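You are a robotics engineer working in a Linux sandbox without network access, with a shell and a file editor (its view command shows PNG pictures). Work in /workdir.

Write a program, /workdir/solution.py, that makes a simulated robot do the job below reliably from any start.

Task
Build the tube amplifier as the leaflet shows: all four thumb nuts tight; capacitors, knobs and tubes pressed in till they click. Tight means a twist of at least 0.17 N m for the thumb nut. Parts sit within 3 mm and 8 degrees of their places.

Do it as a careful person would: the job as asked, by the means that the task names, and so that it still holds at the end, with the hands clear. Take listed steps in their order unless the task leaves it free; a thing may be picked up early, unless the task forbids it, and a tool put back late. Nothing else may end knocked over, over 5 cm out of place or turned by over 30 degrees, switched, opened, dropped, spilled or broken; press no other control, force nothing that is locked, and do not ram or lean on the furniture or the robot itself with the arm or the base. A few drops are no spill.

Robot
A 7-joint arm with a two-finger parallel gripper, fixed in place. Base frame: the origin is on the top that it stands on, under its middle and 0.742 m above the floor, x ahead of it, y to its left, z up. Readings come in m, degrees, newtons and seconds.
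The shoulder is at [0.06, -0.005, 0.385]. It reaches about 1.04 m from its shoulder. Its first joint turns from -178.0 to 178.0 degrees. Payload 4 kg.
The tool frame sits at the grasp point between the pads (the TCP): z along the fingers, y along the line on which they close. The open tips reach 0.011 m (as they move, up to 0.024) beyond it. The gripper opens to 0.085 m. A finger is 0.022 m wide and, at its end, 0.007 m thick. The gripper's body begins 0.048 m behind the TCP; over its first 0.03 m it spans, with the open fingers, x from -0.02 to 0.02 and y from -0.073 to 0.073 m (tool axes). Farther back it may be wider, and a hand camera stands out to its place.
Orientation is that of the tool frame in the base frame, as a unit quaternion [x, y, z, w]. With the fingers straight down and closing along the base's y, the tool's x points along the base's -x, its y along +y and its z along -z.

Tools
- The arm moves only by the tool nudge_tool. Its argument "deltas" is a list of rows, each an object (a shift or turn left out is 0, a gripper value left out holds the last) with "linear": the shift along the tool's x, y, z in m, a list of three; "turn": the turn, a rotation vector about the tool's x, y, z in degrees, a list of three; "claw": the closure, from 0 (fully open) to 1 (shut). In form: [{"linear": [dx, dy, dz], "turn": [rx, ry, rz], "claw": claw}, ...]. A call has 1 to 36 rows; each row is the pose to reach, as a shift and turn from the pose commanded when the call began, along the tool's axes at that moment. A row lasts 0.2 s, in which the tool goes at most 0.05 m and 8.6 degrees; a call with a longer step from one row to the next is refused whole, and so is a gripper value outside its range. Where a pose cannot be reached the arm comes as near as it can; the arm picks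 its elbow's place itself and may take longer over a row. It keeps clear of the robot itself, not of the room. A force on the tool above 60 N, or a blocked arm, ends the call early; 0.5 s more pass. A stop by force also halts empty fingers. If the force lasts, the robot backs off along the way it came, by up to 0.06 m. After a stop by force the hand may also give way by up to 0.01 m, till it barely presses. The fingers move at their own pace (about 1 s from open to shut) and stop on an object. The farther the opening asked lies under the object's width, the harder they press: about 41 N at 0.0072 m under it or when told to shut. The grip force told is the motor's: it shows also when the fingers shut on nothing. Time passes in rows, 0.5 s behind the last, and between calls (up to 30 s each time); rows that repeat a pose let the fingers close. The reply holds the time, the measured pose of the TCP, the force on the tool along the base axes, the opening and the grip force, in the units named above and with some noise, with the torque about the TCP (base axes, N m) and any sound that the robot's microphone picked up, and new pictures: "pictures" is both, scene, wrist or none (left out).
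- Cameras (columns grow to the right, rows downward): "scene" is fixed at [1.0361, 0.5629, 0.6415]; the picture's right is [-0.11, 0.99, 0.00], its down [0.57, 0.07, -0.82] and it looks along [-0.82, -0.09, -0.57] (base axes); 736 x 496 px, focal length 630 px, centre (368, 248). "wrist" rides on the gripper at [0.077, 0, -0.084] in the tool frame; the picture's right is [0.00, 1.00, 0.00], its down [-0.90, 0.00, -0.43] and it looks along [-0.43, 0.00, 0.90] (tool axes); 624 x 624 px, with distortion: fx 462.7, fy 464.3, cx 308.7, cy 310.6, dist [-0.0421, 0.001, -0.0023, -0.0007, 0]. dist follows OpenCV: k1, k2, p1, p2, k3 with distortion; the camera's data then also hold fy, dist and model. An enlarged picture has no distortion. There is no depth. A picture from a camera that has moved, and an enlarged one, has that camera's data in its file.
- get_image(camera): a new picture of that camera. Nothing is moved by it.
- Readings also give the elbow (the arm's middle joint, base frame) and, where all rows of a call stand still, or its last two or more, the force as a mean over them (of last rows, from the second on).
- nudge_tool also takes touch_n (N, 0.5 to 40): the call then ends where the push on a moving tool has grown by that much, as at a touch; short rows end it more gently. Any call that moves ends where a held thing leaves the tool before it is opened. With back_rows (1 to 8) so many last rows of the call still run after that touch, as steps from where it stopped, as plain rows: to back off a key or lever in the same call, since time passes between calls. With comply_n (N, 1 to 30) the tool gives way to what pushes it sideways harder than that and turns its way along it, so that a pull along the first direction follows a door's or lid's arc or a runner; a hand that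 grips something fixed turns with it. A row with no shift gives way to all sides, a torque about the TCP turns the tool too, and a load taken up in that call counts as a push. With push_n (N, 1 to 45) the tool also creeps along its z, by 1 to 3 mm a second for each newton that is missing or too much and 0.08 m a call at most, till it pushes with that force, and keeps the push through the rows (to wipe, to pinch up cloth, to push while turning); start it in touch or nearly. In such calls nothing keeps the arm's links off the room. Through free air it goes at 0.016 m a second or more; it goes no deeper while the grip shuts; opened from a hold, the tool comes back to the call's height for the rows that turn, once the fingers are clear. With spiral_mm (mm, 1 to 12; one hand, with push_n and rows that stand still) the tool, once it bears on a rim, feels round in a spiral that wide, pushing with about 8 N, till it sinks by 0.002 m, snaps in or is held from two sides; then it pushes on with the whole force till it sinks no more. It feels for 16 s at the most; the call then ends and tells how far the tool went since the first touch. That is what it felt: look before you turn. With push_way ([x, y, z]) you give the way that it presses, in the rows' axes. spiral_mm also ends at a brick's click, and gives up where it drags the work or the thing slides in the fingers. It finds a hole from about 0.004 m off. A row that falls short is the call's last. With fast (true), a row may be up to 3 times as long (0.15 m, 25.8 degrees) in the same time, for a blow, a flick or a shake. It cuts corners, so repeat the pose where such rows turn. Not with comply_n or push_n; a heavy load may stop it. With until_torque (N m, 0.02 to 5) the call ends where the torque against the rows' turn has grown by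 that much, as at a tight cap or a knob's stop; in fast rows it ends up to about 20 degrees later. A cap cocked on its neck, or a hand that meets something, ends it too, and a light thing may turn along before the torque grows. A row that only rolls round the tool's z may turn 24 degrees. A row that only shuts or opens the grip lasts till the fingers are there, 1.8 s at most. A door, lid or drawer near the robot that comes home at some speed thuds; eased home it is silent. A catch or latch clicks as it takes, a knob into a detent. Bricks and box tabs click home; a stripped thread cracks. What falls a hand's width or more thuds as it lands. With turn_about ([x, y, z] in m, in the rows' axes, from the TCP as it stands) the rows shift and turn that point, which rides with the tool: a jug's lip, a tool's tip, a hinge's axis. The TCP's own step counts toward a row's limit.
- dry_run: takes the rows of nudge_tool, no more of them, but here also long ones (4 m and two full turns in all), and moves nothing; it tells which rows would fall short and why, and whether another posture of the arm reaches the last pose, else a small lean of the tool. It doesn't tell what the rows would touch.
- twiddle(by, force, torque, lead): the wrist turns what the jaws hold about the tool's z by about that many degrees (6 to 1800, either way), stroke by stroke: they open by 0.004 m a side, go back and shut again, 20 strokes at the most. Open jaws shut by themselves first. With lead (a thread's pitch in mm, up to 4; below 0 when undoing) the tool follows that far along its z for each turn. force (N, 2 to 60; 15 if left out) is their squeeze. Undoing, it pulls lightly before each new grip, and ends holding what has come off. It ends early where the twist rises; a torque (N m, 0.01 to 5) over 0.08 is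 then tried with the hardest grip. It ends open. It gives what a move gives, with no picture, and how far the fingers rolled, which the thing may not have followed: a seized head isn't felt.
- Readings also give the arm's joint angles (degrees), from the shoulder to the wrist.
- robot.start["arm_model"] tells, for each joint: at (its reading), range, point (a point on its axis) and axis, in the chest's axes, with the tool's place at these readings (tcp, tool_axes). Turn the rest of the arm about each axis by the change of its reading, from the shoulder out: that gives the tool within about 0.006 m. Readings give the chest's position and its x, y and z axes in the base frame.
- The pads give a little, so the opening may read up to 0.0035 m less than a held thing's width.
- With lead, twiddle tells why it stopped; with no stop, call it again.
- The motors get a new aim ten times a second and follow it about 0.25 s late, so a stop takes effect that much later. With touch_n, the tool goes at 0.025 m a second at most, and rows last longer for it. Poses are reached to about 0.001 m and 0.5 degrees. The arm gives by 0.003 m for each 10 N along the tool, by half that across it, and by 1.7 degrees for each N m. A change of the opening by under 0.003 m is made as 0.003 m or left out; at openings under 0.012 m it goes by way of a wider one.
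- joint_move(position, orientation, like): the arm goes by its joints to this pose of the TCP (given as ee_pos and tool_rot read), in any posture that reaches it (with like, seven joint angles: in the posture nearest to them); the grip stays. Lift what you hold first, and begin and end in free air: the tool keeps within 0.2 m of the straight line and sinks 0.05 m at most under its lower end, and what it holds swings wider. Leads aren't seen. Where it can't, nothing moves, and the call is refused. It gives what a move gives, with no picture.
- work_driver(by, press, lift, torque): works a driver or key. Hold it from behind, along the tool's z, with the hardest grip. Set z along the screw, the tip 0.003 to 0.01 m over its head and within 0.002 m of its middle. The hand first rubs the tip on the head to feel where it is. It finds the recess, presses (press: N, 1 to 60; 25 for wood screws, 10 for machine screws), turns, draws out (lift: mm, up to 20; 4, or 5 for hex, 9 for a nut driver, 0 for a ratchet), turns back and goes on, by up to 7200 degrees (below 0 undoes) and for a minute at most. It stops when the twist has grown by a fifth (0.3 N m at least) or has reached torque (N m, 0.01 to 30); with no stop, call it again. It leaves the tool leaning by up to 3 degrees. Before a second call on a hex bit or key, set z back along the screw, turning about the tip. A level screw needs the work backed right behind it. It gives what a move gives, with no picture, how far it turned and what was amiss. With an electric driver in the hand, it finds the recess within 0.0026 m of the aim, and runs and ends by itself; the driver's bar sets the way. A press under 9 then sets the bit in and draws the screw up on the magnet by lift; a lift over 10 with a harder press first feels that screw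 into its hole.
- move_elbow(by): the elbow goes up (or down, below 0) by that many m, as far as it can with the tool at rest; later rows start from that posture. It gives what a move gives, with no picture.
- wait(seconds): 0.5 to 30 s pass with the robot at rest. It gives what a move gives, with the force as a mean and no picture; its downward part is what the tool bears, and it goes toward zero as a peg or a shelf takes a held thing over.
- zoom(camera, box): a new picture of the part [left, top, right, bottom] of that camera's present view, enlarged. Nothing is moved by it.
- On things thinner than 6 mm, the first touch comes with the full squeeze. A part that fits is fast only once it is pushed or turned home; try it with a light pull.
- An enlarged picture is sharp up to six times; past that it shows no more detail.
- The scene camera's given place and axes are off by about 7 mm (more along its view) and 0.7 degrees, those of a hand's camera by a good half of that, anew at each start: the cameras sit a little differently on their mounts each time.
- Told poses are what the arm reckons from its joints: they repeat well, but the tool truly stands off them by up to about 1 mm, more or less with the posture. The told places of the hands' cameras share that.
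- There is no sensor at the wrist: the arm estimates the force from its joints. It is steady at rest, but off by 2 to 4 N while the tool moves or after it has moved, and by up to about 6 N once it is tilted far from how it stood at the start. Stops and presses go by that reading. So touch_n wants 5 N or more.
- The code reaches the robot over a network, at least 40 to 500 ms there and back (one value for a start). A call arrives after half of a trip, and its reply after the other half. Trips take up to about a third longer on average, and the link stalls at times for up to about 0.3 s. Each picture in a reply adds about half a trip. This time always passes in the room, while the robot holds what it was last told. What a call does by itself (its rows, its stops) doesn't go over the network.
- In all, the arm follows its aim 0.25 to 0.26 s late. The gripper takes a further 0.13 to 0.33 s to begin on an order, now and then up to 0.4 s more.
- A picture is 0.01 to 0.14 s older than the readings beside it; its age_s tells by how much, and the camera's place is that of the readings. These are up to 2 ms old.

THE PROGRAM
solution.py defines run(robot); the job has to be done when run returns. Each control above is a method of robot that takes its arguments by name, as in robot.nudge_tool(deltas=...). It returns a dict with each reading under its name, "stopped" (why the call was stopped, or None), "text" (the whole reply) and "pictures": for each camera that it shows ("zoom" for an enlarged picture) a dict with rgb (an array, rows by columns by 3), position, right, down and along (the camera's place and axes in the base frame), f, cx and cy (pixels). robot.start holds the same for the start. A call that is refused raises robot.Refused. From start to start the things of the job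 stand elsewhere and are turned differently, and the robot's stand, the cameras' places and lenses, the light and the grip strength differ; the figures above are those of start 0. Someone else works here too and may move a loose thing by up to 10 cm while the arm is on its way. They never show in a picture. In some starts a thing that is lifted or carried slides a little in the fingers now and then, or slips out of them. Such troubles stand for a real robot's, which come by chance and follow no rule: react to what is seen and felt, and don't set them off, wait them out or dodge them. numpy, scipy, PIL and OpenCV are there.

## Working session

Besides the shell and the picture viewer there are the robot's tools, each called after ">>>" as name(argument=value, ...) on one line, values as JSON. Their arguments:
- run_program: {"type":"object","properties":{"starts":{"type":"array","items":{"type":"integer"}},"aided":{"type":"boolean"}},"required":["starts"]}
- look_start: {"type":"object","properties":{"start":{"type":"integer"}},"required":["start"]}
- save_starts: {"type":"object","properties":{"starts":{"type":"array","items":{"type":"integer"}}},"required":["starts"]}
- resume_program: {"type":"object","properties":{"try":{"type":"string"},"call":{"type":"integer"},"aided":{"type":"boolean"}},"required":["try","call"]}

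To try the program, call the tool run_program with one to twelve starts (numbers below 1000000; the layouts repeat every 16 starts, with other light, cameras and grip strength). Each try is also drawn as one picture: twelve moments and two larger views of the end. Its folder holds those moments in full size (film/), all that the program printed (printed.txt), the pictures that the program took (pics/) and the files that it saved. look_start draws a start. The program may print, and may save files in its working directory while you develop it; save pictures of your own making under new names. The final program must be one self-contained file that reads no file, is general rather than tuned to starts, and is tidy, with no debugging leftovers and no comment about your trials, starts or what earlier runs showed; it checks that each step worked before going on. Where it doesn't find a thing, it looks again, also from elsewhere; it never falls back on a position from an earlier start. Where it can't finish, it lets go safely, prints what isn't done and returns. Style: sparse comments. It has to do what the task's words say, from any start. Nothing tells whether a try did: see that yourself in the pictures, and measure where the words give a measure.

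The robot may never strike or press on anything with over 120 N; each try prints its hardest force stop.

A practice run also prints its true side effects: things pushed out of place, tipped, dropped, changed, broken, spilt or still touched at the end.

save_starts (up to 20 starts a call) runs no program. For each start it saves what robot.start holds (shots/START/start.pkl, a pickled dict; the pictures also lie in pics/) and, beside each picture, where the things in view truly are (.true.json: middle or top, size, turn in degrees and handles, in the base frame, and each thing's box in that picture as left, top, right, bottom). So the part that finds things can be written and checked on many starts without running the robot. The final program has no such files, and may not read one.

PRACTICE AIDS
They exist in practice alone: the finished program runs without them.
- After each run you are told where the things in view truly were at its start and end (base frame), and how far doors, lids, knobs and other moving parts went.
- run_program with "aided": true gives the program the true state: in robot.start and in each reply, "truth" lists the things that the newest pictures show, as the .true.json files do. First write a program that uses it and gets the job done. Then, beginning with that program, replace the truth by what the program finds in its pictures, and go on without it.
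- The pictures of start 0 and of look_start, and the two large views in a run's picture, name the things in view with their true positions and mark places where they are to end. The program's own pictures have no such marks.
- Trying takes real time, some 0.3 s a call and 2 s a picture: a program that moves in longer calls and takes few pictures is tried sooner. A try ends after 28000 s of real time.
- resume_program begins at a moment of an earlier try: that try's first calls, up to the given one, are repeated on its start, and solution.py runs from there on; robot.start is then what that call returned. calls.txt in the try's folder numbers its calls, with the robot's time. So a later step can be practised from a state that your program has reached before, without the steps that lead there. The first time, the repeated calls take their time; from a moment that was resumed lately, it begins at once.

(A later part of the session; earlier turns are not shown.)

```bash
cd /workdir; cat src/30_bench.py src/33_spot.py src/40_planning.py
```

```text
# ---------------------------------------------------------------- moving and looking

class Thing:
    def __init__(self, shape, T):
        self.shape, self.T = shape, T
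        self.fitted, self.failed, self.way_back = shape is PLINTH, [], None

    @property
    def solids(self):
        return placed(self.shape.solids, self.T)


class Bench:
    """What is known of the workbench, and the arm's ways over it."""

    def __init__(self, robot):
        self.robot, self.arm = robot, Arm(robot)
        self.mount, self.mat, self.palette = None, None, None
        self.things = []
        self.held, self.grip = None, None
        self.unknown = [block(0, 0, 3000, 3000, -100, 90)]

    def obstacles(self, *without):
        solids = STAND + ([] if self.mat is None else placed([TABLE, *MAT.solids, *FITTINGS], self.mat))
        return solids + [solid for thing in self.things if thing not in (self.held, *without) for solid in thing.solids]

    def loose(self, shape):
        return [thing for thing in self.things if thing.shape is shape and not thing.fitted]

    def built(self):
        return [thing for thing in self.things if thing.fitted]

    def ground(self, points):
        """The height of the highest flat top under each point."""
        slabs = placed([*MAT.solids, HOLDER], self.mat) + [
            thing.solids[0] for thing in self.things if thing is not self.held and not isinstance(thing.shape, Round)]
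        heights = np.full(np.shape(points)[:-1], self.mat[2, 3] + TABLE_TOP)
        for slab in slabs:
            over = slab.distance(points * [1, 1, 0] + slab.T[2, 3] * Z) < 0
            heights = np.where(over, np.maximum(heights, slab.T[2, 3] + slab.half[2]), heights)
        return heights

    def levels(self, point, radius):
        return np.unique(self.ground(point + grid(radius, radius, 8)).round(2))

    def body(self, gap=None):
        """The hand and what it holds, as spheres."""
        spheres = hand_spheres(self.arm.gap if gap is None else gap)
        if self.held:
            spheres = np.concatenate([spheres, np.pad(apply(self.grip, self.held.shape.skin), [(0, 0), (0, 1)])])
        return spheres

    def routes(self, goal, gap):
        """Ways to goal, as the poses to rise to and to sink from, whose first and last legs are free."""
        arm, solids = self.arm, self.obstacles() + self.unknown
        for outward, height in itertools.product((0, 70), (120, 170, 230, 320, 420)):
            stops = []
            for T, body in ((arm.aim, self.body()), (goal, self.body(gap))):
                out = (T[:3, 3] - arm.shoulder) * [1, 1, 0]
                top = shifted(T, max(height - T[2, 3], 0) * Z + outward * np.sign(520 - norm(out)) * unit(out))
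                room = clearance(np.array([T, *arm.line(T, top, 10)]), body, solids, 15)
                if room.min() >= room[0] - 1:
                    stops.append(top)
            if len(stops) == 2:
                yield stops

    def travel(self, goal, gap=None, beyond=None):
        """Goes to goal through free air, into a posture from which the arm can go on to beyond."""
        arm, solids = self.arm, self.obstacles() + self.unknown
        if norm((arm.aim - arm.pose)[:3, 3]) > 2.5:
            arm.aim = arm.pose
        beyond = goal if beyond is None else beyond
        body, ideal = np.concatenate([self.body(), self.body(gap)]), arm.posture(beyond)

        def path(*stops):
            return np.concatenate([arm.line(a, b, 12, 4) for a, b in zip(stops, stops[1:])])

        def usable(q):
            return np.all((q > np.minimum(JOINT_SPAN[0], q[0] - 3)) & (q < np.maximum(JOINT_SPAN[1], q[0] + 3)))

        for rise, sink in self.routes(goal, gap):
            if clearance(path(rise, sink), body, solids, 15).min() >= 15:
                q = arm.track(arm.joints, path(arm.aim, rise, sink, goal, beyond))
                if usable(q) and strain(q[-1]) < min(strain(ideal) + 1, 100):
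                    self.foreseen = q[-1]  #D
                    return self.glide([rise, sink, goal], gap)
        for rise, sink in self.routes(goal, gap):
            up, down = arm.track(arm.joints, path(arm.aim, rise)), arm.track(ideal, path(beyond, goal, sink))
            swept = np.array([arm.links(q)[0] for q in np.linspace(up[-1], down[-1], 50)])
            if usable(up) and strain(down).max() < 100 and clearance(swept, body, solids, 40).min() >= 40:
                print('  JOINTS', ideal.round(), end=' ')  #D
                self.glide([rise])
                with contextlib.suppress(self.robot.Refused):
                    if arm.by_joints(sink, down[-1]):
                        raise Trouble("the arm was stopped on its way")
                    return self.glide([sink, sink, goal], gap)
        raise Trouble("there is no free way")

    def glide(self, stops, gap=None):
        """Runs straight from stop to stop; the fingers move between the first two."""
        arm, poses, gaps = self.arm, [], []
        for k, (a, b) in enumerate(zip([arm.aim, *stops], stops)):
            leg = [] if np.allclose(a, b) else [a] * bool(poses) + list(arm.line(a, b))
            if k == 1 and gap is not None and abs(gap - arm.gap) > 2:
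                leg += [b] * int(3 + abs(gap - arm.gap) / 17 - len(leg))
            poses += leg
            gaps += [gap if k else None] * len(leg)
        stopped = arm.follow(poses, gaps)
        if stopped:
            raise Trouble(f"the arm stopped on its way ({stopped})")

    def viewpoints(self, point, distance, wanted, wide, without):
        """Tool poses from which the camera sees the point from about the wanted side, the best first."""
        arm, wanted = self.arm, unit(wanted)
        leans = [0 * X] + [lean * rot(side * Z) @ X for lean in (10, 20, 32, 45) for side in range(0, 360, 45)]
        sides = rot(swing(Z, wanted)) @ rot(leans)
        slants = [(0, 0), (6, 0)] if wide else list(itertools.product((-3, 9, 20), (-16, 0, 16)))
        rays = rot([[up, across, 0] for up, across in slants])
        rolls = rot(np.arange(0, 360, 20)[:, None] * Z) @ DOWN
        cameras = sides[:, None, None] @ rolls[:, None] @ np.swapaxes(rays, 1, 2)
        eyes = point + distance * sides[:, None, None, :, 2]
        cameras = pose(eyes, cameras).reshape(-1, 4, 4)
        poses = cameras @ inverse(LENS)
        q = arm.posture(poses)
        cost = (angle_between(cameras[:, :3, 3] - point, wanted) / 6 + norm(q - arm.joints) / 80 + 1.5 * strain(q)
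                + angle_between(poses[:, :3, 2], -Z) / 60)
        poses = poses[np.argsort(cost)[:np.sum(cost < 100)]]
        solids = self.obstacles() + self.unknown
        screens = [solid for solid in self.obstacles(*without) if solid.distance(point) > 1]
        for first in range(0, len(poses), 40):
            some = poses[first:first + 40]
            free = clearance(some, self.body(None if self.held else OPEN), solids) > 18
            yield from some[free & ~hidden(point, (some @ LENS)[:, :3, 3], screens)]

    def picture(self, point=None, half=None):
        """A picture from the hand's camera: all that it sees, or half mm round a point."""
        size = np.array(self.robot.start["pictures"]["wrist"]["rgb"].shape[1::-1])
        mount = np.eye(4) if self.mount is None else self.mount
        low, span = np.zeros(2), size
        if half:
            whole = View(self.robot.start["pictures"]["wrist"], mount)
            local = apply(inverse(self.arm.pose @ LENS @ mount), point)
            span = np.clip(2 * half * whole.focal[0] / local[2], size / 6, size)
            low = np.clip(whole.pixels(local) - span / 2, 0, size - span)
        box = np.round(np.r_[low, low + span]).astype(int).tolist()
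        view = View(self.robot.zoom(camera="wrist", box=box)["pictures"]["zoom"], mount)
        view.tool = view.told @ inverse(LENS)
        view.blinds = placed(hand_blinds(self.arm.gap), view.tool)
        for solid in view.blinds:
            view.cover(solid.corners(10 if self.mount is None else 1))
        return view

    def look(self, point, distance, wanted=Z, half=None, without=()):
        for goal in itertools.islice(self.viewpoints(point, distance, wanted, half is None, without), 0, 30, 10):
            try:
                self.travel(goal, None if self.held else OPEN)
                return self.picture(point, half)
            except Trouble as trouble:  #D
                print('look', trouble)  #D
            except Trouble:
                continue
        raise Trouble("no place to look from")


SURE = {CAPACITOR: 0.45, NUT: 0.55, KNOB: 0.55, TUBE: 0.45, SPACER: 0.55}


def blobs(bench, views, shape, atop=False):
    """Points where the views show a patch of a part's colour, the clearest first; atop includes the big parts."""
    points = apply(bench.mat, grid(570, 365, 2) - 48 * Y)
    points[..., 2] = bench.ground(points) + min(shape.half, 12)
    votes, count = np.zeros((2, *points.shape[:2]), np.float32)
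    screens = STAND[:3] + placed([LEAFLET, PILLAR], bench.mat) + [
        solid for thing in bench.things if thing is not bench.held for solid in thing.solids
        if solid.half[0] < 50 or not atop]
    for view in views:
        view = view.without(screens)
        pixels = view.project(points)
        looks = [bench.palette.likeness(like, view.soft(1)) for like in ((TUBE, PLATE) if shape is TUBE else (shape,))]
        votes += sample(np.max(looks, axis=0), pixels) * view.shows(pixels)
        count += view.shows(pixels)
    share = votes / np.maximum(count, 1)
    blobs.map = np.dstack([share, share, count == 0])  #D
    narrow, wide = (np.ones((2 * int(shape.radius * k) + 1,) * 2) for k in (0.25, 1))
    share = cv2.morphologyEx(cv2.morphologyEx(share, cv2.MORPH_TOPHAT, wide), cv2.MORPH_OPEN, narrow)
    strength = cv2.GaussianBlur(share, (0, 0), (shape.radius + shape.half) / 8)
    peaks = (strength == ndimage.maximum_filter(strength, 7)) & (strength > 0.1)
    blobs.last = np.sort(strength[peaks])[::-1]  #D
    found = list(points[peaks][np.argsort(-strength[peaks])])
    return [apply(bench.mat, [x, y, 20]) for x, y in HOLES if shape is TUBE] + found


def match_near(bench, views, shape, point, radius, without=()):
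    others = [solid for solid in bench.obstacles(*without) if solid.distance(point) < 250]
    showing = [view for view in views if view.shows(view.project(point + grid(8, 8, 8))).all()
               and not hidden(point[None] + 8 * Z, view.eye, others)[0]]
    if not showing:
        return 0.0, None
    showing.sort(key=lambda view: norm(view.eye - point))
    levels = bench.levels(point, radius + shape.half + 10)
    if shape is TUBE and placed([HOLDER], bench.mat)[0].distance(point) < 40:
        levels = np.r_[levels, bench.mat[2, 3] + 2.7]
    return match_part(showing[:3], bench.palette, shape, point, radius, levels, others)


def match_slab(bench, views, shape, point, half, without=()):
    """The pose of a big part whose foot is level with the point, and the share of its outline that shows."""
    slab = shape.solids[0]
    top = (slab.T[2, 3] + slab.half[2]) * Z
    T, _ = find_rectangle([view.without(placed([LEAFLET, PILLAR], bench.mat)) for view in views],
                          lambda view: bench.palette.likeness(shape, view.soft(1.5)), 2 * slab.half[:2],
                          pose(point + top, bench.mat[:3, :3]), half)
    others = [] if bench.unknown else bench.obstacles(*without)
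    fits = [fit_pose(views, shape, shifted(T, -top) @ turned(angle * Z), [8, 8, 12 * (bench.mount is None), 0, 0, 3],
                     [7, 5, 3, 2, 1.5], others) for angle in (0, 180)[:1 if shape is PLINTH else 2]]
    return max(fits, key=lambda fit: fit[1])


def close_views(bench, point, half, sides, without=(), distance=250):
    """Enlarged views of a point, from those of the sides that the camera gets to."""
    views, sides = [], list(sides)
    while sides:
        eye = (bench.arm.pose @ LENS)[:3, 3]
        side = sides.pop(int(np.argmin(angle_between(np.array(sides), eye - point))))
        with contextlib.suppress(Trouble):
            views.append(bench.look(point, distance, side, half, without))
    return views


def flanks(bench, point):
    across = np.cross(Z, unit((point - bench.arm.shoulder) * [1, 1, 0]))
    return [Z + 0.45 * across, Z - 0.45 * across]


def taken(bench, T):
    return any(solid.distance(T[:3, 3]) < 3 for thing in bench.things for solid in thing.solids)


def add_parts(bench, views, shape, atop=False):
    """Adds the parts of this kind that the views show to the known things; doubtful ones get a close look."""
    def missing():
        return COUNTS[shape] - sum(thing.shape is shape for thing in bench.things)

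    radius, sure = 12 - shape.core, SURE[shape]
    found = [match_near(bench, views, shape, point, radius)
             for point in blobs(bench, views, shape, atop)[:missing() + (7 if shape is TUBE else 5)]]
    for score, T in sorted(found, key=lambda one: -one[0]):
        if missing() and score > 0.5 * sure and not taken(bench, T):
            print('S', shape.name, round(score, 2), end=' ')  #D
            if score < sure:
                close = close_views(bench, T[:3, 3], 60, flanks(bench, T[:3, 3]))
                score, T = match_near(bench, close, shape, T[:3, 3], radius)
            if score > 0.75 * sure and not taken(bench, T):
                bench.things.append(Thing(shape, T))
            print(round(score, 2), T is not None and where(bench, T))  #D


# ---------------------------------------------------------------- planning

Move = collections.namedtuple("Move", "cost pitch width gap grip take leave")
BACK = pose(-45 * Z)
LIFT = 16 * Z
PITCHES = (0, 10, 20, 30, 35, 45, 55, 60, 75, 90, 105, 120, 135, 150)


def grips(shape, pitch):
    """Ways to hold a thing across its handle with the hand pitched against it: costs and poses in the tool frame."""
    middle, half, tip = shape.handle.T[:3, 3], shape.handle.half[2] - 1, tip_reach(2 * shape.handle.half[0])
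    line = middle + np.linspace(-half, half, 40)[:, None] * Z
    found = []
    for along, bite, side in itertools.product(np.linspace(-1, 1, 3) * (half - 6) if half > 8 else [0],
                                               (1, 2, 3, 4, 5, 7, 9, 12), (-8, -4, 0, 4, 8) if pitch else [0]):
        grip = pose([side, 0, tip - bite], rot(pitch * Y) @ DOWN @ rot(90 * Z)) @ pose(-middle - along * Z)
        x, _, z = apply(grip, line).T
        touching = (np.abs(x) < 10.5) & (z < tip - 0.5)
        length = touching.mean() * 2 * half
        if length > min(half, 8) and not (shape is TUBE and touching[0]):
            inset = np.mean(tip - z[touching])
            found.append((3 * max(1 - length / min(2 * half, 18), 0) + 5 / inset + max(inset - 11, 0) / 4
                          + (x[touching].mean() / 7) ** 2 + along * (shape is TUBE) / 20, grip))
    return tuple(map(np.array, zip(*found)))


def grip_families(shape, steepest):
    """Groups of like grips, as (pitch, width, costs, poses in the tool frame)."""
    handle = shape.handle
    for pitch in sorted({way * pitch for way in (-1, 1) for pitch in PITCHES if pitch <= steepest}, key=abs):
        costs, held = grips(shape, pitch)
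        for turn in {BOARD: (0, 180), PLATE: (0, 90, 180, 270)}.get(shape, [0]):
            yield pitch, 2 * handle.half[0], costs, held @ handle.T @ turned(turn * Z) @ inverse(handle.T)
    for way in (-90, 90) * (steepest == 180):
        bites = np.array([0.8, 0.5, 0.3]) * shape.radius
        yield 90, 2 * shape.half, 6 + 5 / bites, pose((tip_reach(2 * shape.half) - bites[:, None]) * Z, rot(way * X))


def reach_cost(arm, tools):
    """How awkward it is to work at these tool poses."""
    lean = angle_between(tools[..., :3, 2], -Z)
    return (np.max([strain(arm.posture(T)) for T in (tools, shifted(tools, 3 * LIFT), tools @ BACK)], axis=0)
            + (lean / 50) ** 2 + 100 * (lean > 80) + 2 * np.abs(tools[..., 2, 1]))


def room_cost(tools, gaps, solids, rise):
    """How cramped it is to come, grip and go at these tool poses; 100 where the hand does not fit."""
    hand = np.concatenate([hand_spheres(gap) for gap in gaps])
    fingers, rest = hand[hand[:, 3] < 5], hand[hand[:, 3] >= 5]
    cost = np.zeros(len(tools))
    for part, stop in ((fingers[fingers[:, 2] > fingers[:, 2].max() - 3], tools), (rest, tools), (fingers, tools),
                       (fingers, tools @ pose(-14 * Z)), (fingers, tools @ BACK), (rest, tools @ BACK),
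                       (rest, shifted(tools, rise)), (rest, shifted(tools @ BACK, LIFT))):
        least, enough = (3, 14) if part is rest else (1, 2.5)
        left = cost < 100
        room = clearance(stop[left], part, solids, enough)
        cost[left] = np.maximum(cost[left], np.where(room < least, 100, 1.5 * (enough - room) / (enough - least)))
    return cost


def plan_move(bench, thing, places, steepest=180, pitch_cost=0.0, skew=0):
    """The best way to take a thing and leave it at one of the places, or None.

    With skew, the closing fingers turn the thing by that angle.
    """
    arm, shape, solids = bench.arm, thing.shape, bench.obstacles(thing)
    starts, spins = [thing.T], np.eye(4)[None]
    if isinstance(shape, Round):
        axis = thing.T[:3, 2]
        pivots = [Z, -Z] if abs(axis[2]) < 0.5 else rot(np.arange(0, 360, 45)[:, None] * Z) @ X
        axes = list(rot(skew * np.array(pivots)) @ axis) if skew else [axis]
        axes += [-axis for axis in axes if shape is SPACER and axis[2] < 0.8]
        starts = [pose(thing.T[:3, 3], rot(heading(axis) * Z) @ rot(angle_between(axis, Z) * Y)) for axis in axes]
        spins = turned(np.arange(0, 360, 10)[:, None] * Z)
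    ends = [np.concatenate([T @ spins for T in poses]) for poses in (starts, places)]
    best = Move(50, *[None] * 6)
    for pitch, width, costs, held in grip_families(shape, steepest):
        gaps = np.minimum([width + 10 + skew, width + 8], OPEN)
        total = costs + pitch_cost * abs(pitch) + thing.failed.count((width, pitch)) * 2
        rough = [reach_cost(arm, end @ inverse(held[costs.argmin()])) for end in ends]
        chosen = []
        for end, gap, reach, rise, later in zip(ends, gaps, rough, (LIFT, 3 * LIFT), (rough[1].min(), 0)):
            tools = end @ inverse(held)[:, None]
            left = total[:, None] + reach + later < best.cost
            extra = np.full(left.shape, 100.0)
            if left.any():
                extra[left] = room_cost(tools[left], (gap, width), solids, rise)
                extra[extra < 100] += reach_cost(arm, tools[extra < 100])
            total = total + extra.min(1)
            chosen.append(tools[np.arange(len(held)), extra.argmin(1)])
        k = total.argmin()
        if total[k] < best.cost:
            best = Move(total[k], pitch, width, gaps[0], held[k], chosen[0][k], chosen[1][k])
    return best if best.width else None


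def free_spots(bench, count, without=()):
    """Points on the mat or the table, in easy reach, with room round them."""
    points = apply(bench.mat, grid(500, 260, 20) - 110 * Y).reshape(-1, 3)
    around = bench.ground(points[:, None] + grid(40, 40, 20).reshape(-1, 3))
    points[:, 2] = around.max(1)
    fixed = bench.obstacles(*without)
    room = np.min([solid.distance(points + 6 * Z) for solid in fixed if solid.half[0] < 400], axis=0)
    out = (points - bench.arm.shoulder)[:, :2]
    cost = (np.abs(norm(out) - 540) / 5 + 3 * np.maximum(heading(out) - 70, 0) - np.minimum(room, 110)
            + 1000 * ((np.ptp(around, axis=1) > 1) | (room < 30)))
    found = []
    for _ in range(count):
        found.append(points[cost.argmin()])
        cost += 100 * (norm(points - found[-1]) < 90)
    return found


def plan_regrasp(bench, thing):
    """A move that leaves a part where it is easier to take: upright, about to tip upright, or else on its side."""
    shape, spots = thing.shape, free_spots(bench, 2, [thing])

    def resting(tilt, sides):
        turns = [(spot, rot((heading(bench.arm.shoulder - spot) + side) * Z) @ rot(tilt * Y))
                 for spot in spots for side in sides]
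        return [pose(spot + shape.depth(R[:, 2]) * Z, R) for spot, R in turns]

    choices = [(resting(0, [0]), 90)] * (shape is not TUBE) + [(resting(30, (120, 180, 240)), 90)] * (shape in (NUT, KNOB))
    choices.append((resting(92 if shape is TUBE else 90, (-50, 0, 50)), 180))
    for skew in (0, 20, 35, 50) if abs(thing.T[2, 2]) < 0.5 else (0, 10):
        for places, steepest in choices:
            move = plan_move(bench, thing, places, steepest - skew, skew=skew)
            if move:
                return move
    return None
```

```bash
cd /workdir; cat src/45_survey.py src/50_handling.py src/55_fitting.py
```

```text
# ---------------------------------------------------------------- surveying

def find_mat(bench):
    views = [View(bench.robot.start["pictures"]["scene"], np.eye(4))]
    for bearing in (45, 20, 65, 0):
        spot = bench.arm.shoulder * [1, 1, 0] + rot(bearing * Z) @ X * 520
        for _ in range(3):
            views.append(bench.look(spot, 640))
            T, share = find_rectangle(views, blue_sheet, (840, 320), pose([300, 300, 4]), 900)
            if share < 0.4:
                break
            if norm(T[:3, 3] - spot) < 50 and share > 0.75:
                bench.mat = T if T[:3, 1] @ (T[:3, 3] - bench.arm.shoulder) > 0 else T @ turned(180 * Z)
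                bench.palette = Palette(views[1:], bench.mat)
                return
            spot = T[:3, 3]
    raise Trouble("the mat is not to be seen")


def fit_mount(views, T, mount, reaches, fingers):
    """Refines the camera's mount and the board's pose together; with the open fingers in view, the lens too."""
    def changed(x):
        lens = np.eye(3) + np.array([[x[12], 0, x[13]], [0, x[12], x[14]], [0, 0, 0]]) / 100
        return nudged(mount, x[6:]) @ pose(rotation=lens)

    points, tangents = pad_edges(OPEN)
    sights = []
    for view in views:
        view.remount(mount)
        sights.append((view, *seen_outline(view, BOARD, T),
                       lambda x, told=view.told: inverse(told @ changed(x)) @ nudged(T, x)))
        if fingers:
            sights.append((view, points, tangents, lambda x: inverse(LENS @ changed(x))))
    x, share = fit_edges(sights, [9, 9, 0 if fingers else 9, 0, 0, 3, 9, 9, 9, 1, 1, 1] + [0.3 * fingers] * 3, reaches)
    return nudged(T, x), changed(x), share


def match_fingers(views, mount, distance=280):
    """Of the mounts that see the same at that distance, the one that lays the pads' edges best on the pictures."""
    shifts = np.array(list(itertools.product(*[np.arange(-4, 4.1, 0.4)] * 2, np.arange(-6, 6.1, 0.6))))
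    zooms = np.eye(3) - shifts[:, 2, None, None] / distance * np.diag(Z)
    mounts = mount @ pose(shifts, rot(np.degrees(np.cross(shifts, Z) / distance)) @ zooms)
    points, tangents = pad_edges(OPEN)
    back = inverse(LENS @ mounts)
    start, end = (views[0].pixels(p @ np.swapaxes(back[:, :3, :3], 1, 2) + back[:, None, :3, 3])
                  for p in (points, points + tangents))
    across = unit(end - start)[..., ::-1] * [1, -1]
    steps = [norm(sample(view.soft(1), start + across) - sample(view.soft(1), start - across)) for view in views]
    return mounts[np.sqrt(steps).sum((0, 2)).argmax()]


def refine_mount(views, T, mount):
    T, mount, _ = fit_mount(views, T, match_fingers(views, mount), [1.5, 1, 0.7], True)
    return fit_mount(views, T, mount, [0.7, 0.5], True)


def calibrate(bench):
    """Finds how the hand's camera truly sits, from views of the board; returns the board's pose and the views."""
    for spot in ((-230, 40), (0, 0), (250, 0), (-100, -220), (200, -220)):
        views = [bench.look(apply(bench.mat, [*spot, 0]), 420)]
        T, share = match_slab(bench, views, BOARD, bench.mat[:3, 3], 600)
        if share > 0.7:
            break
    seen = [T[:3, 3]]
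    for lean, side, distance in ((0, 0, 240), (28, -110, 300), (25, -10, 270), (20, 60, 300), (25, 180, 260)):
        views.append(bench.look(T[:3, 3], distance, bench.mat[:3, :3] @ rot(side * Z) @ rot(lean * Y) @ Z))
        T, share = match_slab(bench, views[-1:], BOARD, T[:3, 3], 240)
        if share < 0.7:
            raise Trouble("the board is not to be seen")
        seen.append(T[:3, 3])
    slopes = np.concatenate([np.c_[np.eye(3), -view.told[:3, :3]] for view in views])
    x = np.linalg.lstsq(slopes, np.concatenate(seen), rcond=None)[0]
    T, mount = pose(x[:3], T[:3, :3]), pose(x[3:])
    for reaches in ([5, 4, 3], [2, 1.5, 1]):
        T, mount, share = fit_mount(views, T, mount, reaches, False)
    if share < 0.7:
        raise Trouble("the views of the board do not agree")
    bench.mount = mount
    return T, views


def feel_height(bench):
    """Touches a free spot with the finger tips; returns how much higher it is than it looked."""
    arm, spot = bench.arm, free_spots(bench, 1)[0]
    tool = pose(spot + tip_reach(0) * Z, rot(heading(arm.shoulder - spot) * Z) @ DOWN)
    bench.travel(shifted(tool, 35 * Z), 0)
    touched = (arm.follow(arm.line(arm.aim, shifted(tool, 7 * Z), 5), touch_n=8)
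               or arm.follow(arm.line(arm.aim, shifted(tool, -10 * Z), 0.7), touch_n=6))
    rise = arm.pose[2, 3] - tool[2, 3]
    print('touch', round(rise, 1))  #D
    arm.follow(arm.line(arm.aim, shifted(tool, 45 * Z), 15))
    if not touched or abs(rise) > 7:
        raise Trouble("the bench is not where it looked to be")
    return rise


def overview(bench):
    spots = [(-270, 40), (-200, -200), (30, -250), (300, -250), (380, -30), (340, 200), (90, 110), (-90, 110), (60, -80)]
    views = []
    for x, y in spots:
        with contextlib.suppress(Trouble):
            views.append(bench.look(apply(bench.mat, [x, y, 0]), 400))
    return views


def survey(bench):
    """Finds the mat, the camera's mount, the height of the bench and all things on it."""
    find_mat(bench)
    board, board_views = calibrate(bench)
    bench.mat[2, 3] = board[2, 3]
    views = overview(bench)
    bench.mat, _ = find_rectangle(views, blue_sheet, (840, 320), bench.mat, 520)
    bench.mat, share = fit_pose(views, MAT, bench.mat, [9, 9, 0, 0, 0, 2], [14, 10, 6, 4, 2])
    bench.palette = Palette(views, bench.mat)
    for shape in (PLINTH, BOARD, PLATE):
        T, share = match_slab(bench, views, shape, bench.mat[:3, 3], 580)
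        print('S', shape.name, round(share, 2), where(bench, T))  #D
        bench.things.append(Thing(shape, T))
    for shape in COUNTS:
        add_parts(bench, views, shape)
    bench.unknown = []
    rise = feel_height(bench) * Z
    _, bench.mount, share = refine_mount(board_views, shifted(board, rise), bench.mount @ pose(-rise))
    print('mount', bench.mount[:3, 3], share)  #D
    bench.mat = shifted(bench.mat, rise)
    for view in views:
        view.remount(bench.mount)
    for thing in bench.things:
        thing.T, _ = fit_pose(views, thing.shape, shifted(thing.T, rise), [2, 2, 0, 0, 0, 1], [3, 2],
                              bench.obstacles(thing))


# ---------------------------------------------------------------- handling

FOUND = 0.55
AROUND = [(x, y, 0, 0, 0, 0) for x, y in ((3, 0), (-3, 0), (0, 3), (0, -3))]


def top_evidence(view, palette, shape, T):
    """Above 0 where the end that the view shows says that T has the part the right way round."""
    facing = unit(view.eye - T[:3, 3]) @ T[:3, 2]
    middle, around = (view.project(apply(T, rim(0, 0, radius, np.sign(facing) * shape.half)[0])) for radius in (2, 6))
    if abs(facing) < 0.25 or not view.shows(around).all():
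        return 0.0
    middle, around = sample(view.rgb, middle), sample(view.rgb, around)
    if shape is CAPACITOR:
        return facing * (1 - 2 * palette.likeness(shape, middle).mean())
    return facing * np.clip(1 + (tones(middle)[2].mean() - tones(around)[2].mean()) / 0.15, -2, 1)


def inspect(bench, thing):
    """Takes a close look at a loose thing; tells whether it is still there."""
    shape, point, axis = thing.shape, thing.T[:3, 3], thing.T[:3, 2]
    if shape not in COUNTS:
        views = close_views(bench, point, None, flanks(bench, point), [thing])
        T, share = match_slab(bench, views, shape, point, 260, [thing])
        print('inspect', shape.name, round(share, 2), where(bench, T))  #D
        if share > 0.5:
            thing.T = T
        return share > 0.5
    sides = flanks(bench, point) if abs(axis[2]) > 0.7 else [Z + 0.6 * axis, Z - 0.6 * axis]
    views = close_views(bench, point, 30 + shape.half, sides, [thing])
    score, T = match_near(bench, views, shape, apply(thing.T, shape.core * Z), 12, [thing])
    print('inspect', shape.name, round(score, 2), T is not None and where(bench, T), end=' ')  #D
    if score < 0.75 * SURE[shape]:
        return False
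    if shape in (CAPACITOR, KNOB):
        up = sum(top_evidence(view, bench.palette, shape, T) for view in views)
    else:
        up = 1 if shape is TUBE else T[2, 2]
    print('up', round(up, 2), off(bench, shape, T))  #D
    thing.T = T if up > 0 else T @ turned(180 * X)
    return True


def close_in(arm, goal, point, way, distances):
    """Nears goal along a way, in stages that take out the lag at a point of the tool; tells whether it touched."""
    lag = np.zeros(3)
    for distance in distances:
        stop = shifted(goal, -distance * way)
        if arm.follow(arm.line(arm.aim, shifted(stop, lag), 5 if distance > 5 else 2, 3), touch_n=9):
            return True
        lag += 0.7 * (apply(stop, point) - apply(arm.pose, point))
    print('  lag', (apply(stop, point) - apply(arm.pose, point)).round(1), end=' ')  #D
    return False


def take(bench, thing, move):
    arm, shape = bench.arm, thing.shape
    bench.travel(move.take @ BACK, move.gap, move.take)
    view = bench.picture(thing.T[:3, 3], shape in COUNTS and shape.half + 20)
    R.note('take', shape=shape.name, T=thing.T)  #D
    T, share = search_pose(view, shape, thing.T, [2, 2, 0, *[3 * (shape in COUNTS)] * 2, 3], AROUND, bench.obstacles(thing))
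    print('  take', move.pitch, round(move.cost, 1), round(share, 2), (T - thing.T)[:2, 3], end=' ')  #D
    if share < FOUND:
        raise Trouble(f"the {shape.name} is not where it was")
    tool, thing.T = shifted(move.take, (T - thing.T)[:3, 3]), T
    thing.failed.append((move.width, move.pitch))
    if close_in(arm, tool, tip_reach(move.gap) * Z, tool[:3, 2], (26, 16, 4, 0)):
        raise Trouble(f"the fingers do not get round the {shape.name}")
    arm.follow([arm.aim], 0)
    print('gap', round(arm.gap, 1), arm.reply['finger_force'], arm.force)  #D
    if abs(arm.gap + 1 - move.width) > 3.5:
        arm.follow([arm.aim], move.gap)
        raise Trouble(f"the fingers have missed the {shape.name}")
    bench.held, bench.grip = thing, inverse(arm.pose) @ tool @ move.grip
    bench.grip[1, 3] = move.grip[1, 3]
    thing.failed.pop()
    thing.way_back = move._replace(leave=tool)
    arm.follow(arm.line(arm.aim, shifted(arm.aim, LIFT), 4))
    check_grip(bench)


def check_grip(bench):
    """Sees how the held thing sits in the fingers."""
    shape, old = bench.held.shape, bench.grip
    if bench.arm.gap < 6:
        raise Trouble(f"the {shape.name} has slipped out")
    view = bench.picture((bench.arm.pose @ old)[:3, 3], shape in COUNTS and shape.half + 14)
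    R.note('grip', shape=shape.name, grip=old, mount=bench.mount)  #D
    starts = [(x, 0, z, 0, turn, 0) for turn in (0, -9, 9) for x, z in ((0, 0), (0, 4), (0, -4), (4, 0), (-4, 0))]
    T, share = search_pose(view, shape, view.tool @ old, [2, 0.5, 1, 1, 5, 1], starts[1:], view.blinds, view.tool[:3, :3])
    new = inverse(view.tool) @ T  #D
    print('  grip', round(share, 2), (new - old)[:3, 3].round(1), rotvec(new[:3, :3] @ old[:3, :3].T).round(1), off(bench, shape, T))  #D
    if share < FOUND:
        raise Trouble(f"the {shape.name} does not sit in the fingers as it should")
    bench.grip = inverse(view.tool) @ T


def aimed(bench, tool, place):
    """The tool's pose, near the given one, that has the held thing at the place."""
    if bench.held.shape in COUNTS:
        now = (tool @ bench.grip)[:3, :3]
        place = pose(place[:3, 3], rot(swing(now[:, 2], place[:3, 2])) @ now)
    return place @ inverse(bench.grip)


def sink(arm, depth, step, force=9):
    return arm.follow(arm.line(arm.aim, shifted(arm.aim, -depth * Z), step), touch_n=force)


def let_go(bench):
    arm, thing = bench.arm, bench.held
    thing.T, bench.held = arm.pose @ bench.grip, None
    arm.follow([arm.aim], arm.gap + 8)


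def back_off(arm):
    arm.follow(arm.line(arm.aim, arm.aim @ BACK, 10))


def put_down(bench, move):
    arm, place = bench.arm, move.leave @ move.grip
    bench.travel(shifted(move.leave, 40 * Z), beyond=move.leave)
    with contextlib.suppress(Trouble):
        check_grip(bench)
    goal = aimed(bench, move.leave, place)
    if not close_in(arm, goal, bench.grip[:3, 3], -Z, (20, 14, 4)):
        sink(arm, 12, 0.6, 6)
    print('  put', (arm.pose - goal)[:3, 3], where(bench, place))  #D
    let_go(bench)
    back_off(arm)


def free_hand(bench):
    """Gets the hand empty and clear after a mishap."""
    arm, thing = bench.arm, bench.held
    if thing and arm.gap > 6:
        arm.follow(arm.line(arm.aim, shifted(arm.aim, 50 * Z), 3), touch_n=25)
        with contextlib.suppress(Trouble):
            return put_down(bench, thing.way_back)
    if thing and arm.gap > 6:
        sink(arm, 300, 4)
        let_go(bench)
    elif thing:
        thing.T, bench.held = arm.pose @ bench.grip, None
        thing.T[2, 3] = bench.ground(thing.T[:3, 3])
    back_off(arm)


def seek(bench, thing):
    """Looks for a thing that is gone from its place: nearby at first, then all over the bench."""
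    shape, point = thing.shape, thing.T[:3, 3]
    if shape not in COUNTS:
        thing.T, _ = match_slab(bench, overview(bench), shape, bench.mat[:3, 3], 580, [thing])
        return
    bench.things.remove(thing)
    add_parts(bench, close_views(bench, point, None, flanks(bench, point), distance=360), shape)


def fetch(bench, step, place):
    """Takes a loose part in a grip that can bring it to the place, if need be by way of other grips."""
    shape = step.shape

    def plan(thing):
        return plan_move(bench, thing, [place], step.steepest, 0.05)

    for _ in range(10):
        if not bench.loose(shape):
            add_parts(bench, overview(bench), shape, atop=True)
        if not bench.loose(shape):
            raise Trouble(f"no {shape.name} is to be seen")
        thing = min(bench.loose(shape), key=lambda one: 30 * len(one.failed) + (plan(one) or [50])[0])
        if not inspect(bench, thing):
            seek(bench, thing)
        elif move := plan(thing):
            take(bench, thing, move)
            return move
        elif move := plan_regrasp(bench, thing):
            take(bench, thing, move)
            put_down(bench, move)
        else:
            thing.failed.append(None)
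    raise Trouble(f"there is no way to grip the {shape.name}")


# ---------------------------------------------------------------- building

def move_plinth(bench, change):
    for thing in bench.built():
        thing.T = change @ thing.T


def sight_plinth(bench):
    """Finds what is built so far by its topmost big part, wherever it stands now."""
    top = [thing for thing in bench.built() if thing.shape not in COUNTS][-1]
    point = top.T[:3, 3]
    views = close_views(bench, point, None, flanks(bench, point), bench.built(), 330)
    T, share = match_slab(bench, views, top.shape, point, 280, bench.built())
    print('plinth', round(share, 2), where(bench, T))  #D
    if share < 0.5:
        raise Trouble("the plinth is not to be seen")
    if top.shape is PLINTH and T[:3, 0] @ top.T[:3, 0] < 0:
        T = T @ turned(180 * Z)
    move_plinth(bench, T @ inverse(top.T))


def sight_studs(bench):
    """Finds the plinth's place to a fraction of a mm by its studs."""
    plinth = bench.things[0]
    whole = bench.look(apply(plinth.T, 50 * Z), 270, without=bench.built())
    T, _ = fit_pose([whole], PLINTH, plinth.T, [4, 4, 0, 0, 0, 2], [5, 3, 2])
    tips = [pose([x, y, 74]) for x, y in STUDS]
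    views = [bench.picture(apply(T @ tip, -4 * Z), 20) for tip in tips]
    for reaches in ([3, 2, 1.5], [1, 0.6]):
        sights = [(view, *seen_outline(view, STUD, T @ tip),
                   lambda x, back=view.back, tip=tip: back @ nudged(T, x) @ tip) for view, tip in zip(views, tips)]
        x, share = fit_edges(sights, [3, 3, 0, 0, 0, 2], reaches)
        T = nudged(T, x)
    print('studs', round(share, 2), (T - plinth.T)[:3, 3], off(bench, PLINTH, T))  #D
    if share < 0.7:
        raise Trouble("the studs are not where they were")
    move_plinth(bench, T @ inverse(plinth.T))


def sight_mark(bench, step, spot):
    """Where the stud, ring, shaft or socket at this spot is, as seen past the held part."""
    T = bench.things[0].T @ pose([*spot, step.top])
    view = bench.picture(T[:3, 3], 22)
    R.note('mark', shape=step.mark.name, T=T, mount=bench.mount)  #D
    others = view.blinds + placed(step.shape.solids, view.tool @ bench.grip)
    T, share = search_pose(view, step.mark, T, [2, 2, 0, 0, 0, 0], AROUND, others)
    print('  mark', round(share, 2), (T - bench.things[0].T @ pose([*spot, step.top]))[:2, 3])  #D
    if share < FOUND:
        raise Trouble(f"the {step.mark.name} is not where it was")
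    return T


def line_up(bench, step, spot, move):
    """Brings the held part to just over its mark; returns its place at home and the tool's pose for that."""
    foot = step.shape.half if step.shape in COUNTS else 0
    entry = step.top - step.home + foot
    place = bench.things[0].T @ pose([*spot, step.home])
    goal = aimed(bench, move.leave, place)
    bench.travel(shifted(goal, (entry + 35) * Z), beyond=goal)
    check_grip(bench)
    if step.shape in COUNTS:
        place = shifted(sight_mark(bench, step, spot), (step.home - step.top) * Z)
    goal = aimed(bench, goal, place)
    if close_in(bench.arm, shifted(goal, entry * Z), apply(bench.grip, -foot * Z), -Z, (14, 8, 4.5, 2)):
        raise Trouble("something is in the way")
    return place, goal


def slide_on(bench, goal, slack):
    """Lowers the held part till it is about home; where it catches, it feels round for the way."""
    arm = bench.arm
    for _ in range(4):
        if not sink(arm, 6, 0.6):
            sink(arm, (arm.aim - goal)[2, 3] + 7, 1.2)
        brief(arm, goal)  #D
        if (arm.pose - goal)[2, 3] < slack:
            return
        arm.follow([arm.aim] * 2, push_n=9, spiral_mm=4, push_way=(-arm.aim[2, :3]).tolist())
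        brief(arm, goal)  #D
        arm.follow(arm.line(arm.aim, shifted(arm.aim, arm.force * GIVE), 3))
        arm.aim = arm.pose
    raise Trouble(f"the {bench.held.shape.name} does not go on")


def press_home(bench, thing):
    """Presses on a part with the shut finger tips, ever harder, till it clicks."""
    arm = bench.arm
    top = apply(thing.T, thing.shape.half * Z) + tip_reach(0) * Z
    tools = pose(top, rot(np.arange(0, 360, 10)[:, None] * Z) @ DOWN)
    cost = (reach_cost(arm, tools) + room_cost(tools, [0], bench.obstacles(thing), LIFT)
            + angle_between(tools[:, :3, 0], arm.pose[:3, 0]) / 200)
    tool = tools[cost.argmin()]
    bench.travel(shifted(tool, 30 * Z), 0, tool)
    if not close_in(arm, tool, tip_reach(0) * Z, -Z, (14, 8)):
        sink(arm, 16, 0.8, 7)
    brief(arm, tool)  #D
    touch = arm.aim
    for force in (14, 22, 30, 38, 45, 51, 54):
        if arm.clicked or (arm.pose - tool)[2, 3] < -5:
            break
        arm.follow(arm.line(arm.aim, shifted(arm.aim, (arm.force - force * Z) * GIVE), 1))
    brief(arm, tool)  #D
    arm.follow([*arm.line(arm.aim, touch, 3), *arm.line(touch, shifted(touch, 45 * Z), 10)])


def screw_down(bench, thing):
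    """Turns a nut that sits on its stud till the twist says that it is tight."""
    arm = bench.arm
    for _ in range(6):
        level = rot(swing(arm.pose[:3, 2], -Z)) @ arm.pose[:3, :3]
        close_in(arm, pose(apply(thing.T, (tip_reach(24) - 1) * Z), level), tip_reach(24) * Z, -Z, (1, 0))
        stopped = arm.read(bench.robot.twiddle(by=1800, lead=1, torque=0.28))["stopped"]
        arm.aim = arm.pose
        brief(arm, thing.T)  #D
        if stopped:
            break
    back_off(arm)
    if "torque asked for" not in str(stopped):
        raise Trouble("the thumb nut does not get tight")


def check_seat(bench, thing):
    """Makes sure that a part sits where it was meant to go."""
    shape = thing.shape
    view = bench.look(thing.T[:3, 3], 220, flanks(bench, thing.T[:3, 3])[0], shape in COUNTS and shape.half + 15, [thing])
    R.note('after', shape=shape.name, T=thing.T)  #D
    starts = [(0, 0, rise, 0, 0, 0) for rise in (3, 6)]
    T, share = search_pose(view, shape, thing.T, [0.7, 0.7, 3, 1, 1, 1], starts, bench.obstacles(thing))
    print('  seat', round(share, 2), (T - thing.T)[:3, 3].round(1), angle_between(T[:3, 2], Z).round(1), 'home', off(bench, shape, thing.T))  #D


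def fit_part(bench, step, spot):
    arm, shape = bench.arm, step.shape
    if shape not in COUNTS:
        sight_studs(bench)
    move = fetch(bench, step, bench.things[0].T @ pose([*spot, step.home]))
    thing, arm.clicked = bench.held, False
    place, goal = line_up(bench, step, spot, move)
    slide_on(bench, goal, step.slack)
    let_go(bench)
    thing.T = place
    if shape is NUT:
        screw_down(bench, thing)
    else:
        back_off(arm)
    if shape in (CAPACITOR, KNOB, TUBE) and not arm.clicked:
        press_home(bench, thing)
    check_seat(bench, thing)
    thing.fitted = True


def build(bench, jobs):
    while jobs:
        step, spot = jobs[0]
        print('==', step.shape.name, spot, 't', bench.arm.reply['time'])  #D
        bench.arm.read(bench.robot.wait(seconds=0.5)); save(bench, str(len(jobs)))  #D
        for attempt in range(3):
            try:
                if attempt:
                    sight_plinth(bench)
                fit_part(bench, step, spot)
                break
            except Trouble as trouble:
                print(f"TROUBLE {step.shape.name}: {trouble}", R.n)
                free_hand(bench)
        else:
            return
        jobs.pop(0)


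def run(robot):
    bench = Bench(robot)
    jobs = [(step, spot) for step in STEPS for spot in step.spots]
    survey(bench)
    build(bench, jobs)
    print("Not done: " + ", ".join(step.shape.name for step, _ in jobs) if jobs else "The amplifier is built.")
```

```bash
cd /workdir; cat dev/logger.py dev/tail.py dev/env.py dev/fake.py dev/sum.py dev/aft.py dev/calls.py
```

```text
import pickle, time
np.set_printoptions(precision=2, suppress=True, linewidth=170)
class Logged:
    def __init__(s, robot):
        s._r = robot; s.start = robot.start; s.Refused = robot.Refused; s.n = 0
        s.f = open('log.pkl', 'wb'); s.put('start', {}, robot.start)
    def put(s, name, kw, r):
        r = dict(r)
        if r.get('pictures'):
            r['pictures'] = {k: {**v, 'rgb': cv2.imencode('.png', v['rgb'])[1]} for k, v in r['pictures'].items()}
        pickle.dump((s.n, name, kw, r), s.f); s.f.flush()
    def note(s, name, **kw):
        pickle.dump((s.n, 'note:' + name, kw, {}), s.f); s.f.flush()
    def __getattr__(s, name):
        fn = getattr(s._r, name)
        def call(**kw):
            s.n += 1
            r = fn(**kw); s.put(name, kw, r); s.last = r; return r
        return call
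def true_frame(robot):
    d = robot.start['truth']
    b=[t for t in d if 'board' in t['name']][0]; p=[t for t in d if 'plate' in t['name']][0]
    v=np.subtract(p['centre'],b['centre']); a=np.degrees(np.arctan2(v[1],v[0])-np.arctan2(-55,530))
    R=rot(a*Z)
    return pose(1000*np.r_[b['centre'][:2],b['foot_top_z'][0]]-R@[-260,60,0],R)
def where(b,T):
    P=inverse(b.mat)@T
    return f"{P[:3,3].round(1)} t{angle_between(P[:3,2],Z):.0f} h{heading(P[:3,2] if abs(P[2,2])<.99 else P[:3,0]):.1f}"
def off(b,shape,T):
    d=[t for t in R.last.get('truth') or [] if shape.name.split()[-1] in t['name']]
    if not d: return ''
    P=[1000*np.array(t['centre'] if shape in COUNTS else [*t['centre'][:2],t['foot_top_z'][0]]) for t in d]
    k=np.argmin(norm(P-T[:3,3])); e=T[:3,3]-P[k]
    return f"ERR{e.round(1)}"+('' if shape in COUNTS else f" {(heading(T[:3,0])-d[k]['yaw']+90)%180-90:.1f}") if norm(e)<25 else 'ERR?'
def save(b,name):
    R.note('state',label=name,start={k:v for k,v in b.robot.start.items() if k!='pictures'}|{'pictures':{'wrist':{**b.robot.start['pictures']['wrist'],'rgb':np.zeros((624,624,0),np.uint8)}}},mount=b.mount,mat=b.mat,pal=vars(b.palette),aim=b.arm.aim,grip=b.grip,
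           held=b.things.index(b.held) if b.held else None,things=[{**vars(t),'shape':t.shape.name,'way_back':None} for t in b.things])
    print('STATE',name,'call',R.n)
def restore(robot,run,name):
    import glob
    f=open(glob.glob(f'/workdir/runs/{run}')[0]+'/log.pkl','rb')
    while True:
        e=pickle.load(f)
        if e[1]=='note:state' and e[2]['label']==name: break
    s=e[2]; now=robot.start; robot.start=s['start']; b=Bench(robot); b.unknown=[]; R.n=e[0]
    b.arm.read(now if 'ee_pos' in now else robot.wait(seconds=.5)); b.arm.aim=s['aim']
    b.mount,b.mat,b.grip=s['mount'],s['mat'],s['grip']; b.palette=Palette.__new__(Palette); vars(b.palette).update(s['pal'])
    S={x.name:x for x in (PLINTH,BOARD,PLATE,*COUNTS)}
    for t in s['things']:
        b.things.append(Thing(S[t['shape']],t['T'])); vars(b.things[-1]).update({**t,'shape':S[t['shape']]})
    if s['held'] is not None: b.held=b.things[s['held']]
    return b

_out = open('out.txt', 'w')
def print(*a, **k):
    import builtins, re, io
    s = io.StringIO(); builtins.print(*a, file=s, **k)
    _out.write(re.sub(r' +', ' ', s.getvalue()).replace('[ ', '[').replace(' ]', ']')); _out.flush()

def brief(arm,goal):
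    t=arm.reply['text'].split('\n'); t=[l[:400] for l in t if not l.startswith(('time','ee_pos','tool_rot','ft_','finger','joint','elbow','chest','mean f'))]
    print('   >',(arm.pose-goal)[:3,3].round(1),'F',arm.force,'T',arm.reply['ft_torque'],round(arm.gap,1),'|'.join(t).replace('; the commanded pose now lies on the row\'s line, as far along as the tool got','').replace('the force on the tool changed by as much as was asked','touch'))
def tr(b,name,p):
    b.picture(p,30); d=[t for t in R.last['truth'] if name in t['name']]; print('   truth',[((1000*np.array(t['centre'])-p).round(1),t['tilt'],t['yaw']) for t in sorted(d,key=lambda t:norm(1000*np.array(t['centre'])-p))[:1]]); R.note('after')

_run = run
def run(robot):
    import traceback
    global R
    R = Logged(robot)
    try: _run(R)
    except Exception: print(traceback.format_exc())
import glob,sys
sys.path.insert(0,'/workdir/dev')
from util import *
exec(compile(''.join(open(f).read() for f in sorted(glob.glob('/workdir/src/*.py'))),'ALL','exec'))
def true_pose(r,name,k=0):
    t=[t for t in r['truth'] if name in t['name']][k]
    return pose(1000*np.r_[t['centre'][:2],t['foot_top_z'][0]],rot(t['yaw']*Z))
def draw(view,pts,img=None,k=1,col=(255,0,0)):
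    if img is None: img=cv2.resize(view.rgb,None,fx=k,fy=k,interpolation=cv2.INTER_CUBIC)
    for p in (view.project(pts)+.5)*k-.5:
        if np.abs(p).max()<1e4: cv2.circle(img,(int(p[0]*16),int(p[1]*16)),14,col,-1,cv2.LINE_AA,4)
    return img
def views_of(L,mount=np.eye(4)):
    """call number -> View with finger masks"""
    V={}; gap=85
    for e in L:
        if 'finger_gap' in e[3]: gap=min(85,1000*e[3]['finger_gap'])
        if e[1]=='zoom' and e[2]['camera']=='wrist':
            v=View(e[3]['pictures']['zoom'],mount); v.tool=v.told@inverse(LENS); v.blinds=placed(hand_blinds(gap),v.tool); v.gap=gap; v.n=e[0]
            for s in v.blinds: v.cover(s.corners(1))
            V[e[0]]=v
    return V
def notes(L,name): return [(e[0],e[2]) for e in L if e[1]=='note:'+name]
def sets(pat=('012_*','013_*','014_*','015_*')):
    for run in sorted(sum((glob.glob('/workdir/runs/'+p) for p in pat),[])):
        L=load(run); c=notes(L,'calib')
        if not c: continue
        k,c=c[0]; import os
        if not os.path.exists(run+'/cal.pkl'):
            views=[v for i,v in views_of(L,c['mount']).items() if i<=k][-5:]
            pickle.dump(fit_mount(views,c['board'],c['mount']),open(run+'/cal.pkl','wb'))
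        if run.split('/')[-1]<'014': c['M']=c['M']@pose([0,10,0])
        c['board'],c['mount'],c['share']=pickle.load(open(run+'/cal.pkl','rb'))
        yield run.split('start')[-1],L,c,views_of(L,c['mount'])
_print=print
def print(*a,**k):
    import io,re
    s=io.StringIO(); _print(*a,file=s,**k); _print(re.sub(r' +',' ',s.getvalue()).replace('[ ','[').replace(' ]',']'),end='')
def wire(view,solids,img,k=1,col=(255,0,0)):
    for s in solids:
        if s.is_round:
            a=np.linspace(0,2*np.pi,25); lines=[np.c_[np.cos(a),np.sin(a),0*a+z] for z in (-1,1)]+[np.linspace([np.cos(t),np.sin(t),-1],[np.cos(t),np.sin(t),1],30) for t in a[::3]]*int(s.half[2]>100)
        else:
            C=np.array(list(itertools.product((-1,1),repeat=3))); lines=[np.linspace(a,b,12) for a in C for b in C if (b-a).sum()==2 and np.abs(b-a).sum()==2]
        for l in lines:
            P=apply(s.T,l*s.half); P=P[(P-view.eye)@view.pose[:3,2]>30]
            if len(P)>1: cv2.polylines(img,[(((view.project(P)+.5)*k-.5)*16).astype(np.int32)],False,col,1,cv2.LINE_AA,4)
    return img
KIND={'brass spacer':SPACER,'capacitor':CAPACITOR,'thumb nut':NUT,'control knob':KNOB,'amplifier tube':TUBE}
def closes(L,V):
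    G={}
    for n,k in notes(L,'close'): G.setdefault(str(k['t']),(k['t'],[]))[1].append(V[n])
    return list(G.values())
def crop(v,c,half,size=300,pts=None,txt=''):
    s=v.scale(c); k=size/(2*half*s); p=v.project(c)
    M=np.array([[k,0,size/2-k*p[0]],[0,k,size/2-k*p[1]]]); im=cv2.warpAffine(v.rgb,M,(size,size),flags=cv2.INTER_CUBIC)
    if pts is not None:
        for q in v.project(pts)@M[:,:2].T+M[:,2]: cv2.circle(im,(int(q[0]*16),int(q[1]*16)),12,(255,0,0),-1,cv2.LINE_AA,4)
    cv2.putText(im,txt,(2,12),0,.45,(255,0,255),1); return im
def opened(run):
    L=load(glob.glob('/workdir/runs/'+run)[0]); m=[e[2]['mount'] for e in L if e[1].startswith('note') and e[2].get('mount') is not None]
    return L,views_of(L,m[-1] if m else np.eye(4))
def over(v,shape,T,half=22,size=400,txt=''):
    return crop(v,T[:3,3],half,size,apply(T,seen_outline(v,shape,T,v.blinds)[0]),f'{v.n} {txt}')
# kinematic stand-in for the robot, to shake out bugs offline
from env import *
exec(open('/workdir/dev/logger.py').read().split('_out =')[0])
class Fake:
    class Refused(Exception): pass
    def __init__(s,n):
        s.start=pickle.load(open(f'/workdir/shots/{n}/start.pkl','rb')); s.r=dict(s.start); s.a=Arm(s); s.jm=0
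        s.start['truth']=json.load(open(f'/workdir/shots/{n}/pics/000_scene.true.json'))['things']
    def put(s,T,q,dt):
        r=s.r=dict(s.r); r.update({'ee_pos':T[:3,3]/1000,'tool_rot':Rotation.from_matrix(T[:3,:3]).as_quat(),'joint angles':q,'time':r['time']+dt,'stopped':None,'text':''}); s.a.read(r); return r
    def nudge_tool(s,deltas,**k):
        P=[s.a.pose@pose(1000*np.array(d['linear']),rot(d['turn'])) for d in deltas]
        for a,b in zip([s.a.pose]+P,P): assert norm((a-b)[:3,3])<50 and norm(rotvec(a[:3,:3].T@b[:3,:3]))<8.6
        r=s.put(P[-1],s.a.track(s.a.joints,np.repeat(P,2,0))[-1],.7+.2*len(P))
        if 'claw' in deltas[-1]: r['finger_gap']=.0853*(1-deltas[-1]['claw'])
        return r
    def joint_move(s,position,orientation,like):
        s.jm+=1
        return s.put(pose(1000*np.array(position),Rotation.from_quat(orientation).as_matrix()),np.array(like),1+np.abs(like-s.a.joints).max()/21)
class R: last={}; note=staticmethod(lambda *a,**k:0)
def bench_of(run,name):
    import pickle as pk
    f=Fake(0); f.start=[e for e in load(glob.glob('/workdir/runs/'+run)[0],False) if e[1]=='note:state' and e[2]['label']==name][0][2]['start']; f.r=dict(f.start); f.a=Arm(f)
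    b=restore(f,run,name); L=load(glob.glob('/workdir/runs/'+run)[0],False)
    last=[e[3] for e in L if 'ee_pos' in e[3] and e[0]<=R.n][-1]; b.arm.read(last); f.a.read(last); b.arm.aim=b.arm.pose
    return b
import sys,glob,re,numpy as np
for d in sorted(sum((glob.glob('/workdir/runs/'+a+'_*') for a in sys.argv[1:]),[]),key=lambda d:(d.split('/')[-1][:3],int(d.split('start')[-1]))):
    t=open(d+'/out.txt').read(); n=int(d.split('start')[-1])
    lo=lambda k:min([float(x) for x in re.findall(k,t)] or [9])
    print(d.split('/')[-1],'L',n%16,'| puts',t.count(' put ['),'spir',t.count('tool went'),'jm',t.count('JOINTS'),'| min insp',lo(r'inspect \D+([\d.]+)'),'take',lo(r'take \S+ \S+ ([\d.]+)'),'grip',lo(r'grip ([\d.]+)'),'mark',lo(r'mark ([\d.]+)'),'seat',lo(r'seat ([\d.]+)'),'|',t.strip().split('\n')[-1][:70])
    for l in re.findall(r'(?:TROUBLE|PUSH).*',t)[:7]: print('    ',l[:150])
from env import *
L,V=opened(sys.argv[1]); N=[n for n,_ in notes(L,sys.argv[2])]; N=eval('N['+(sys.argv[3] if len(sys.argv)>3 else ':')+']')
print(N); mont([V[n].rgb for n in N],min(len(N),5),size=380)
import sys; sys.path.insert(0,'/workdir/dev')
from util import *
L=load(glob.glob('/workdir/runs/'+sys.argv[1])[0],False); a,b=int(sys.argv[2]),int(sys.argv[3])
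for e in L:
    if a<=e[0]<=b and 'ee_pos' in e[3]:
        k=dict(e[2]); d=k.pop('deltas',None); r=e[3]
        if e[1]=='joint_move': k={}
        print(e[0],e[1][:3],d and (len(d),np.round(1000*np.array(d[-1]['linear']),1).tolist(),np.round(d[-1]['turn']).astype(int).tolist()),k or '',np.round(1000*np.array(r['ee_pos']),1).tolist(),'F',r['ft_force'],'g',round(1000*r['finger_gap'],1),(r['stopped'] or '')[:int(sys.argv[4]) if len(sys.argv)>4 else 18],r.get('heard',''))
```

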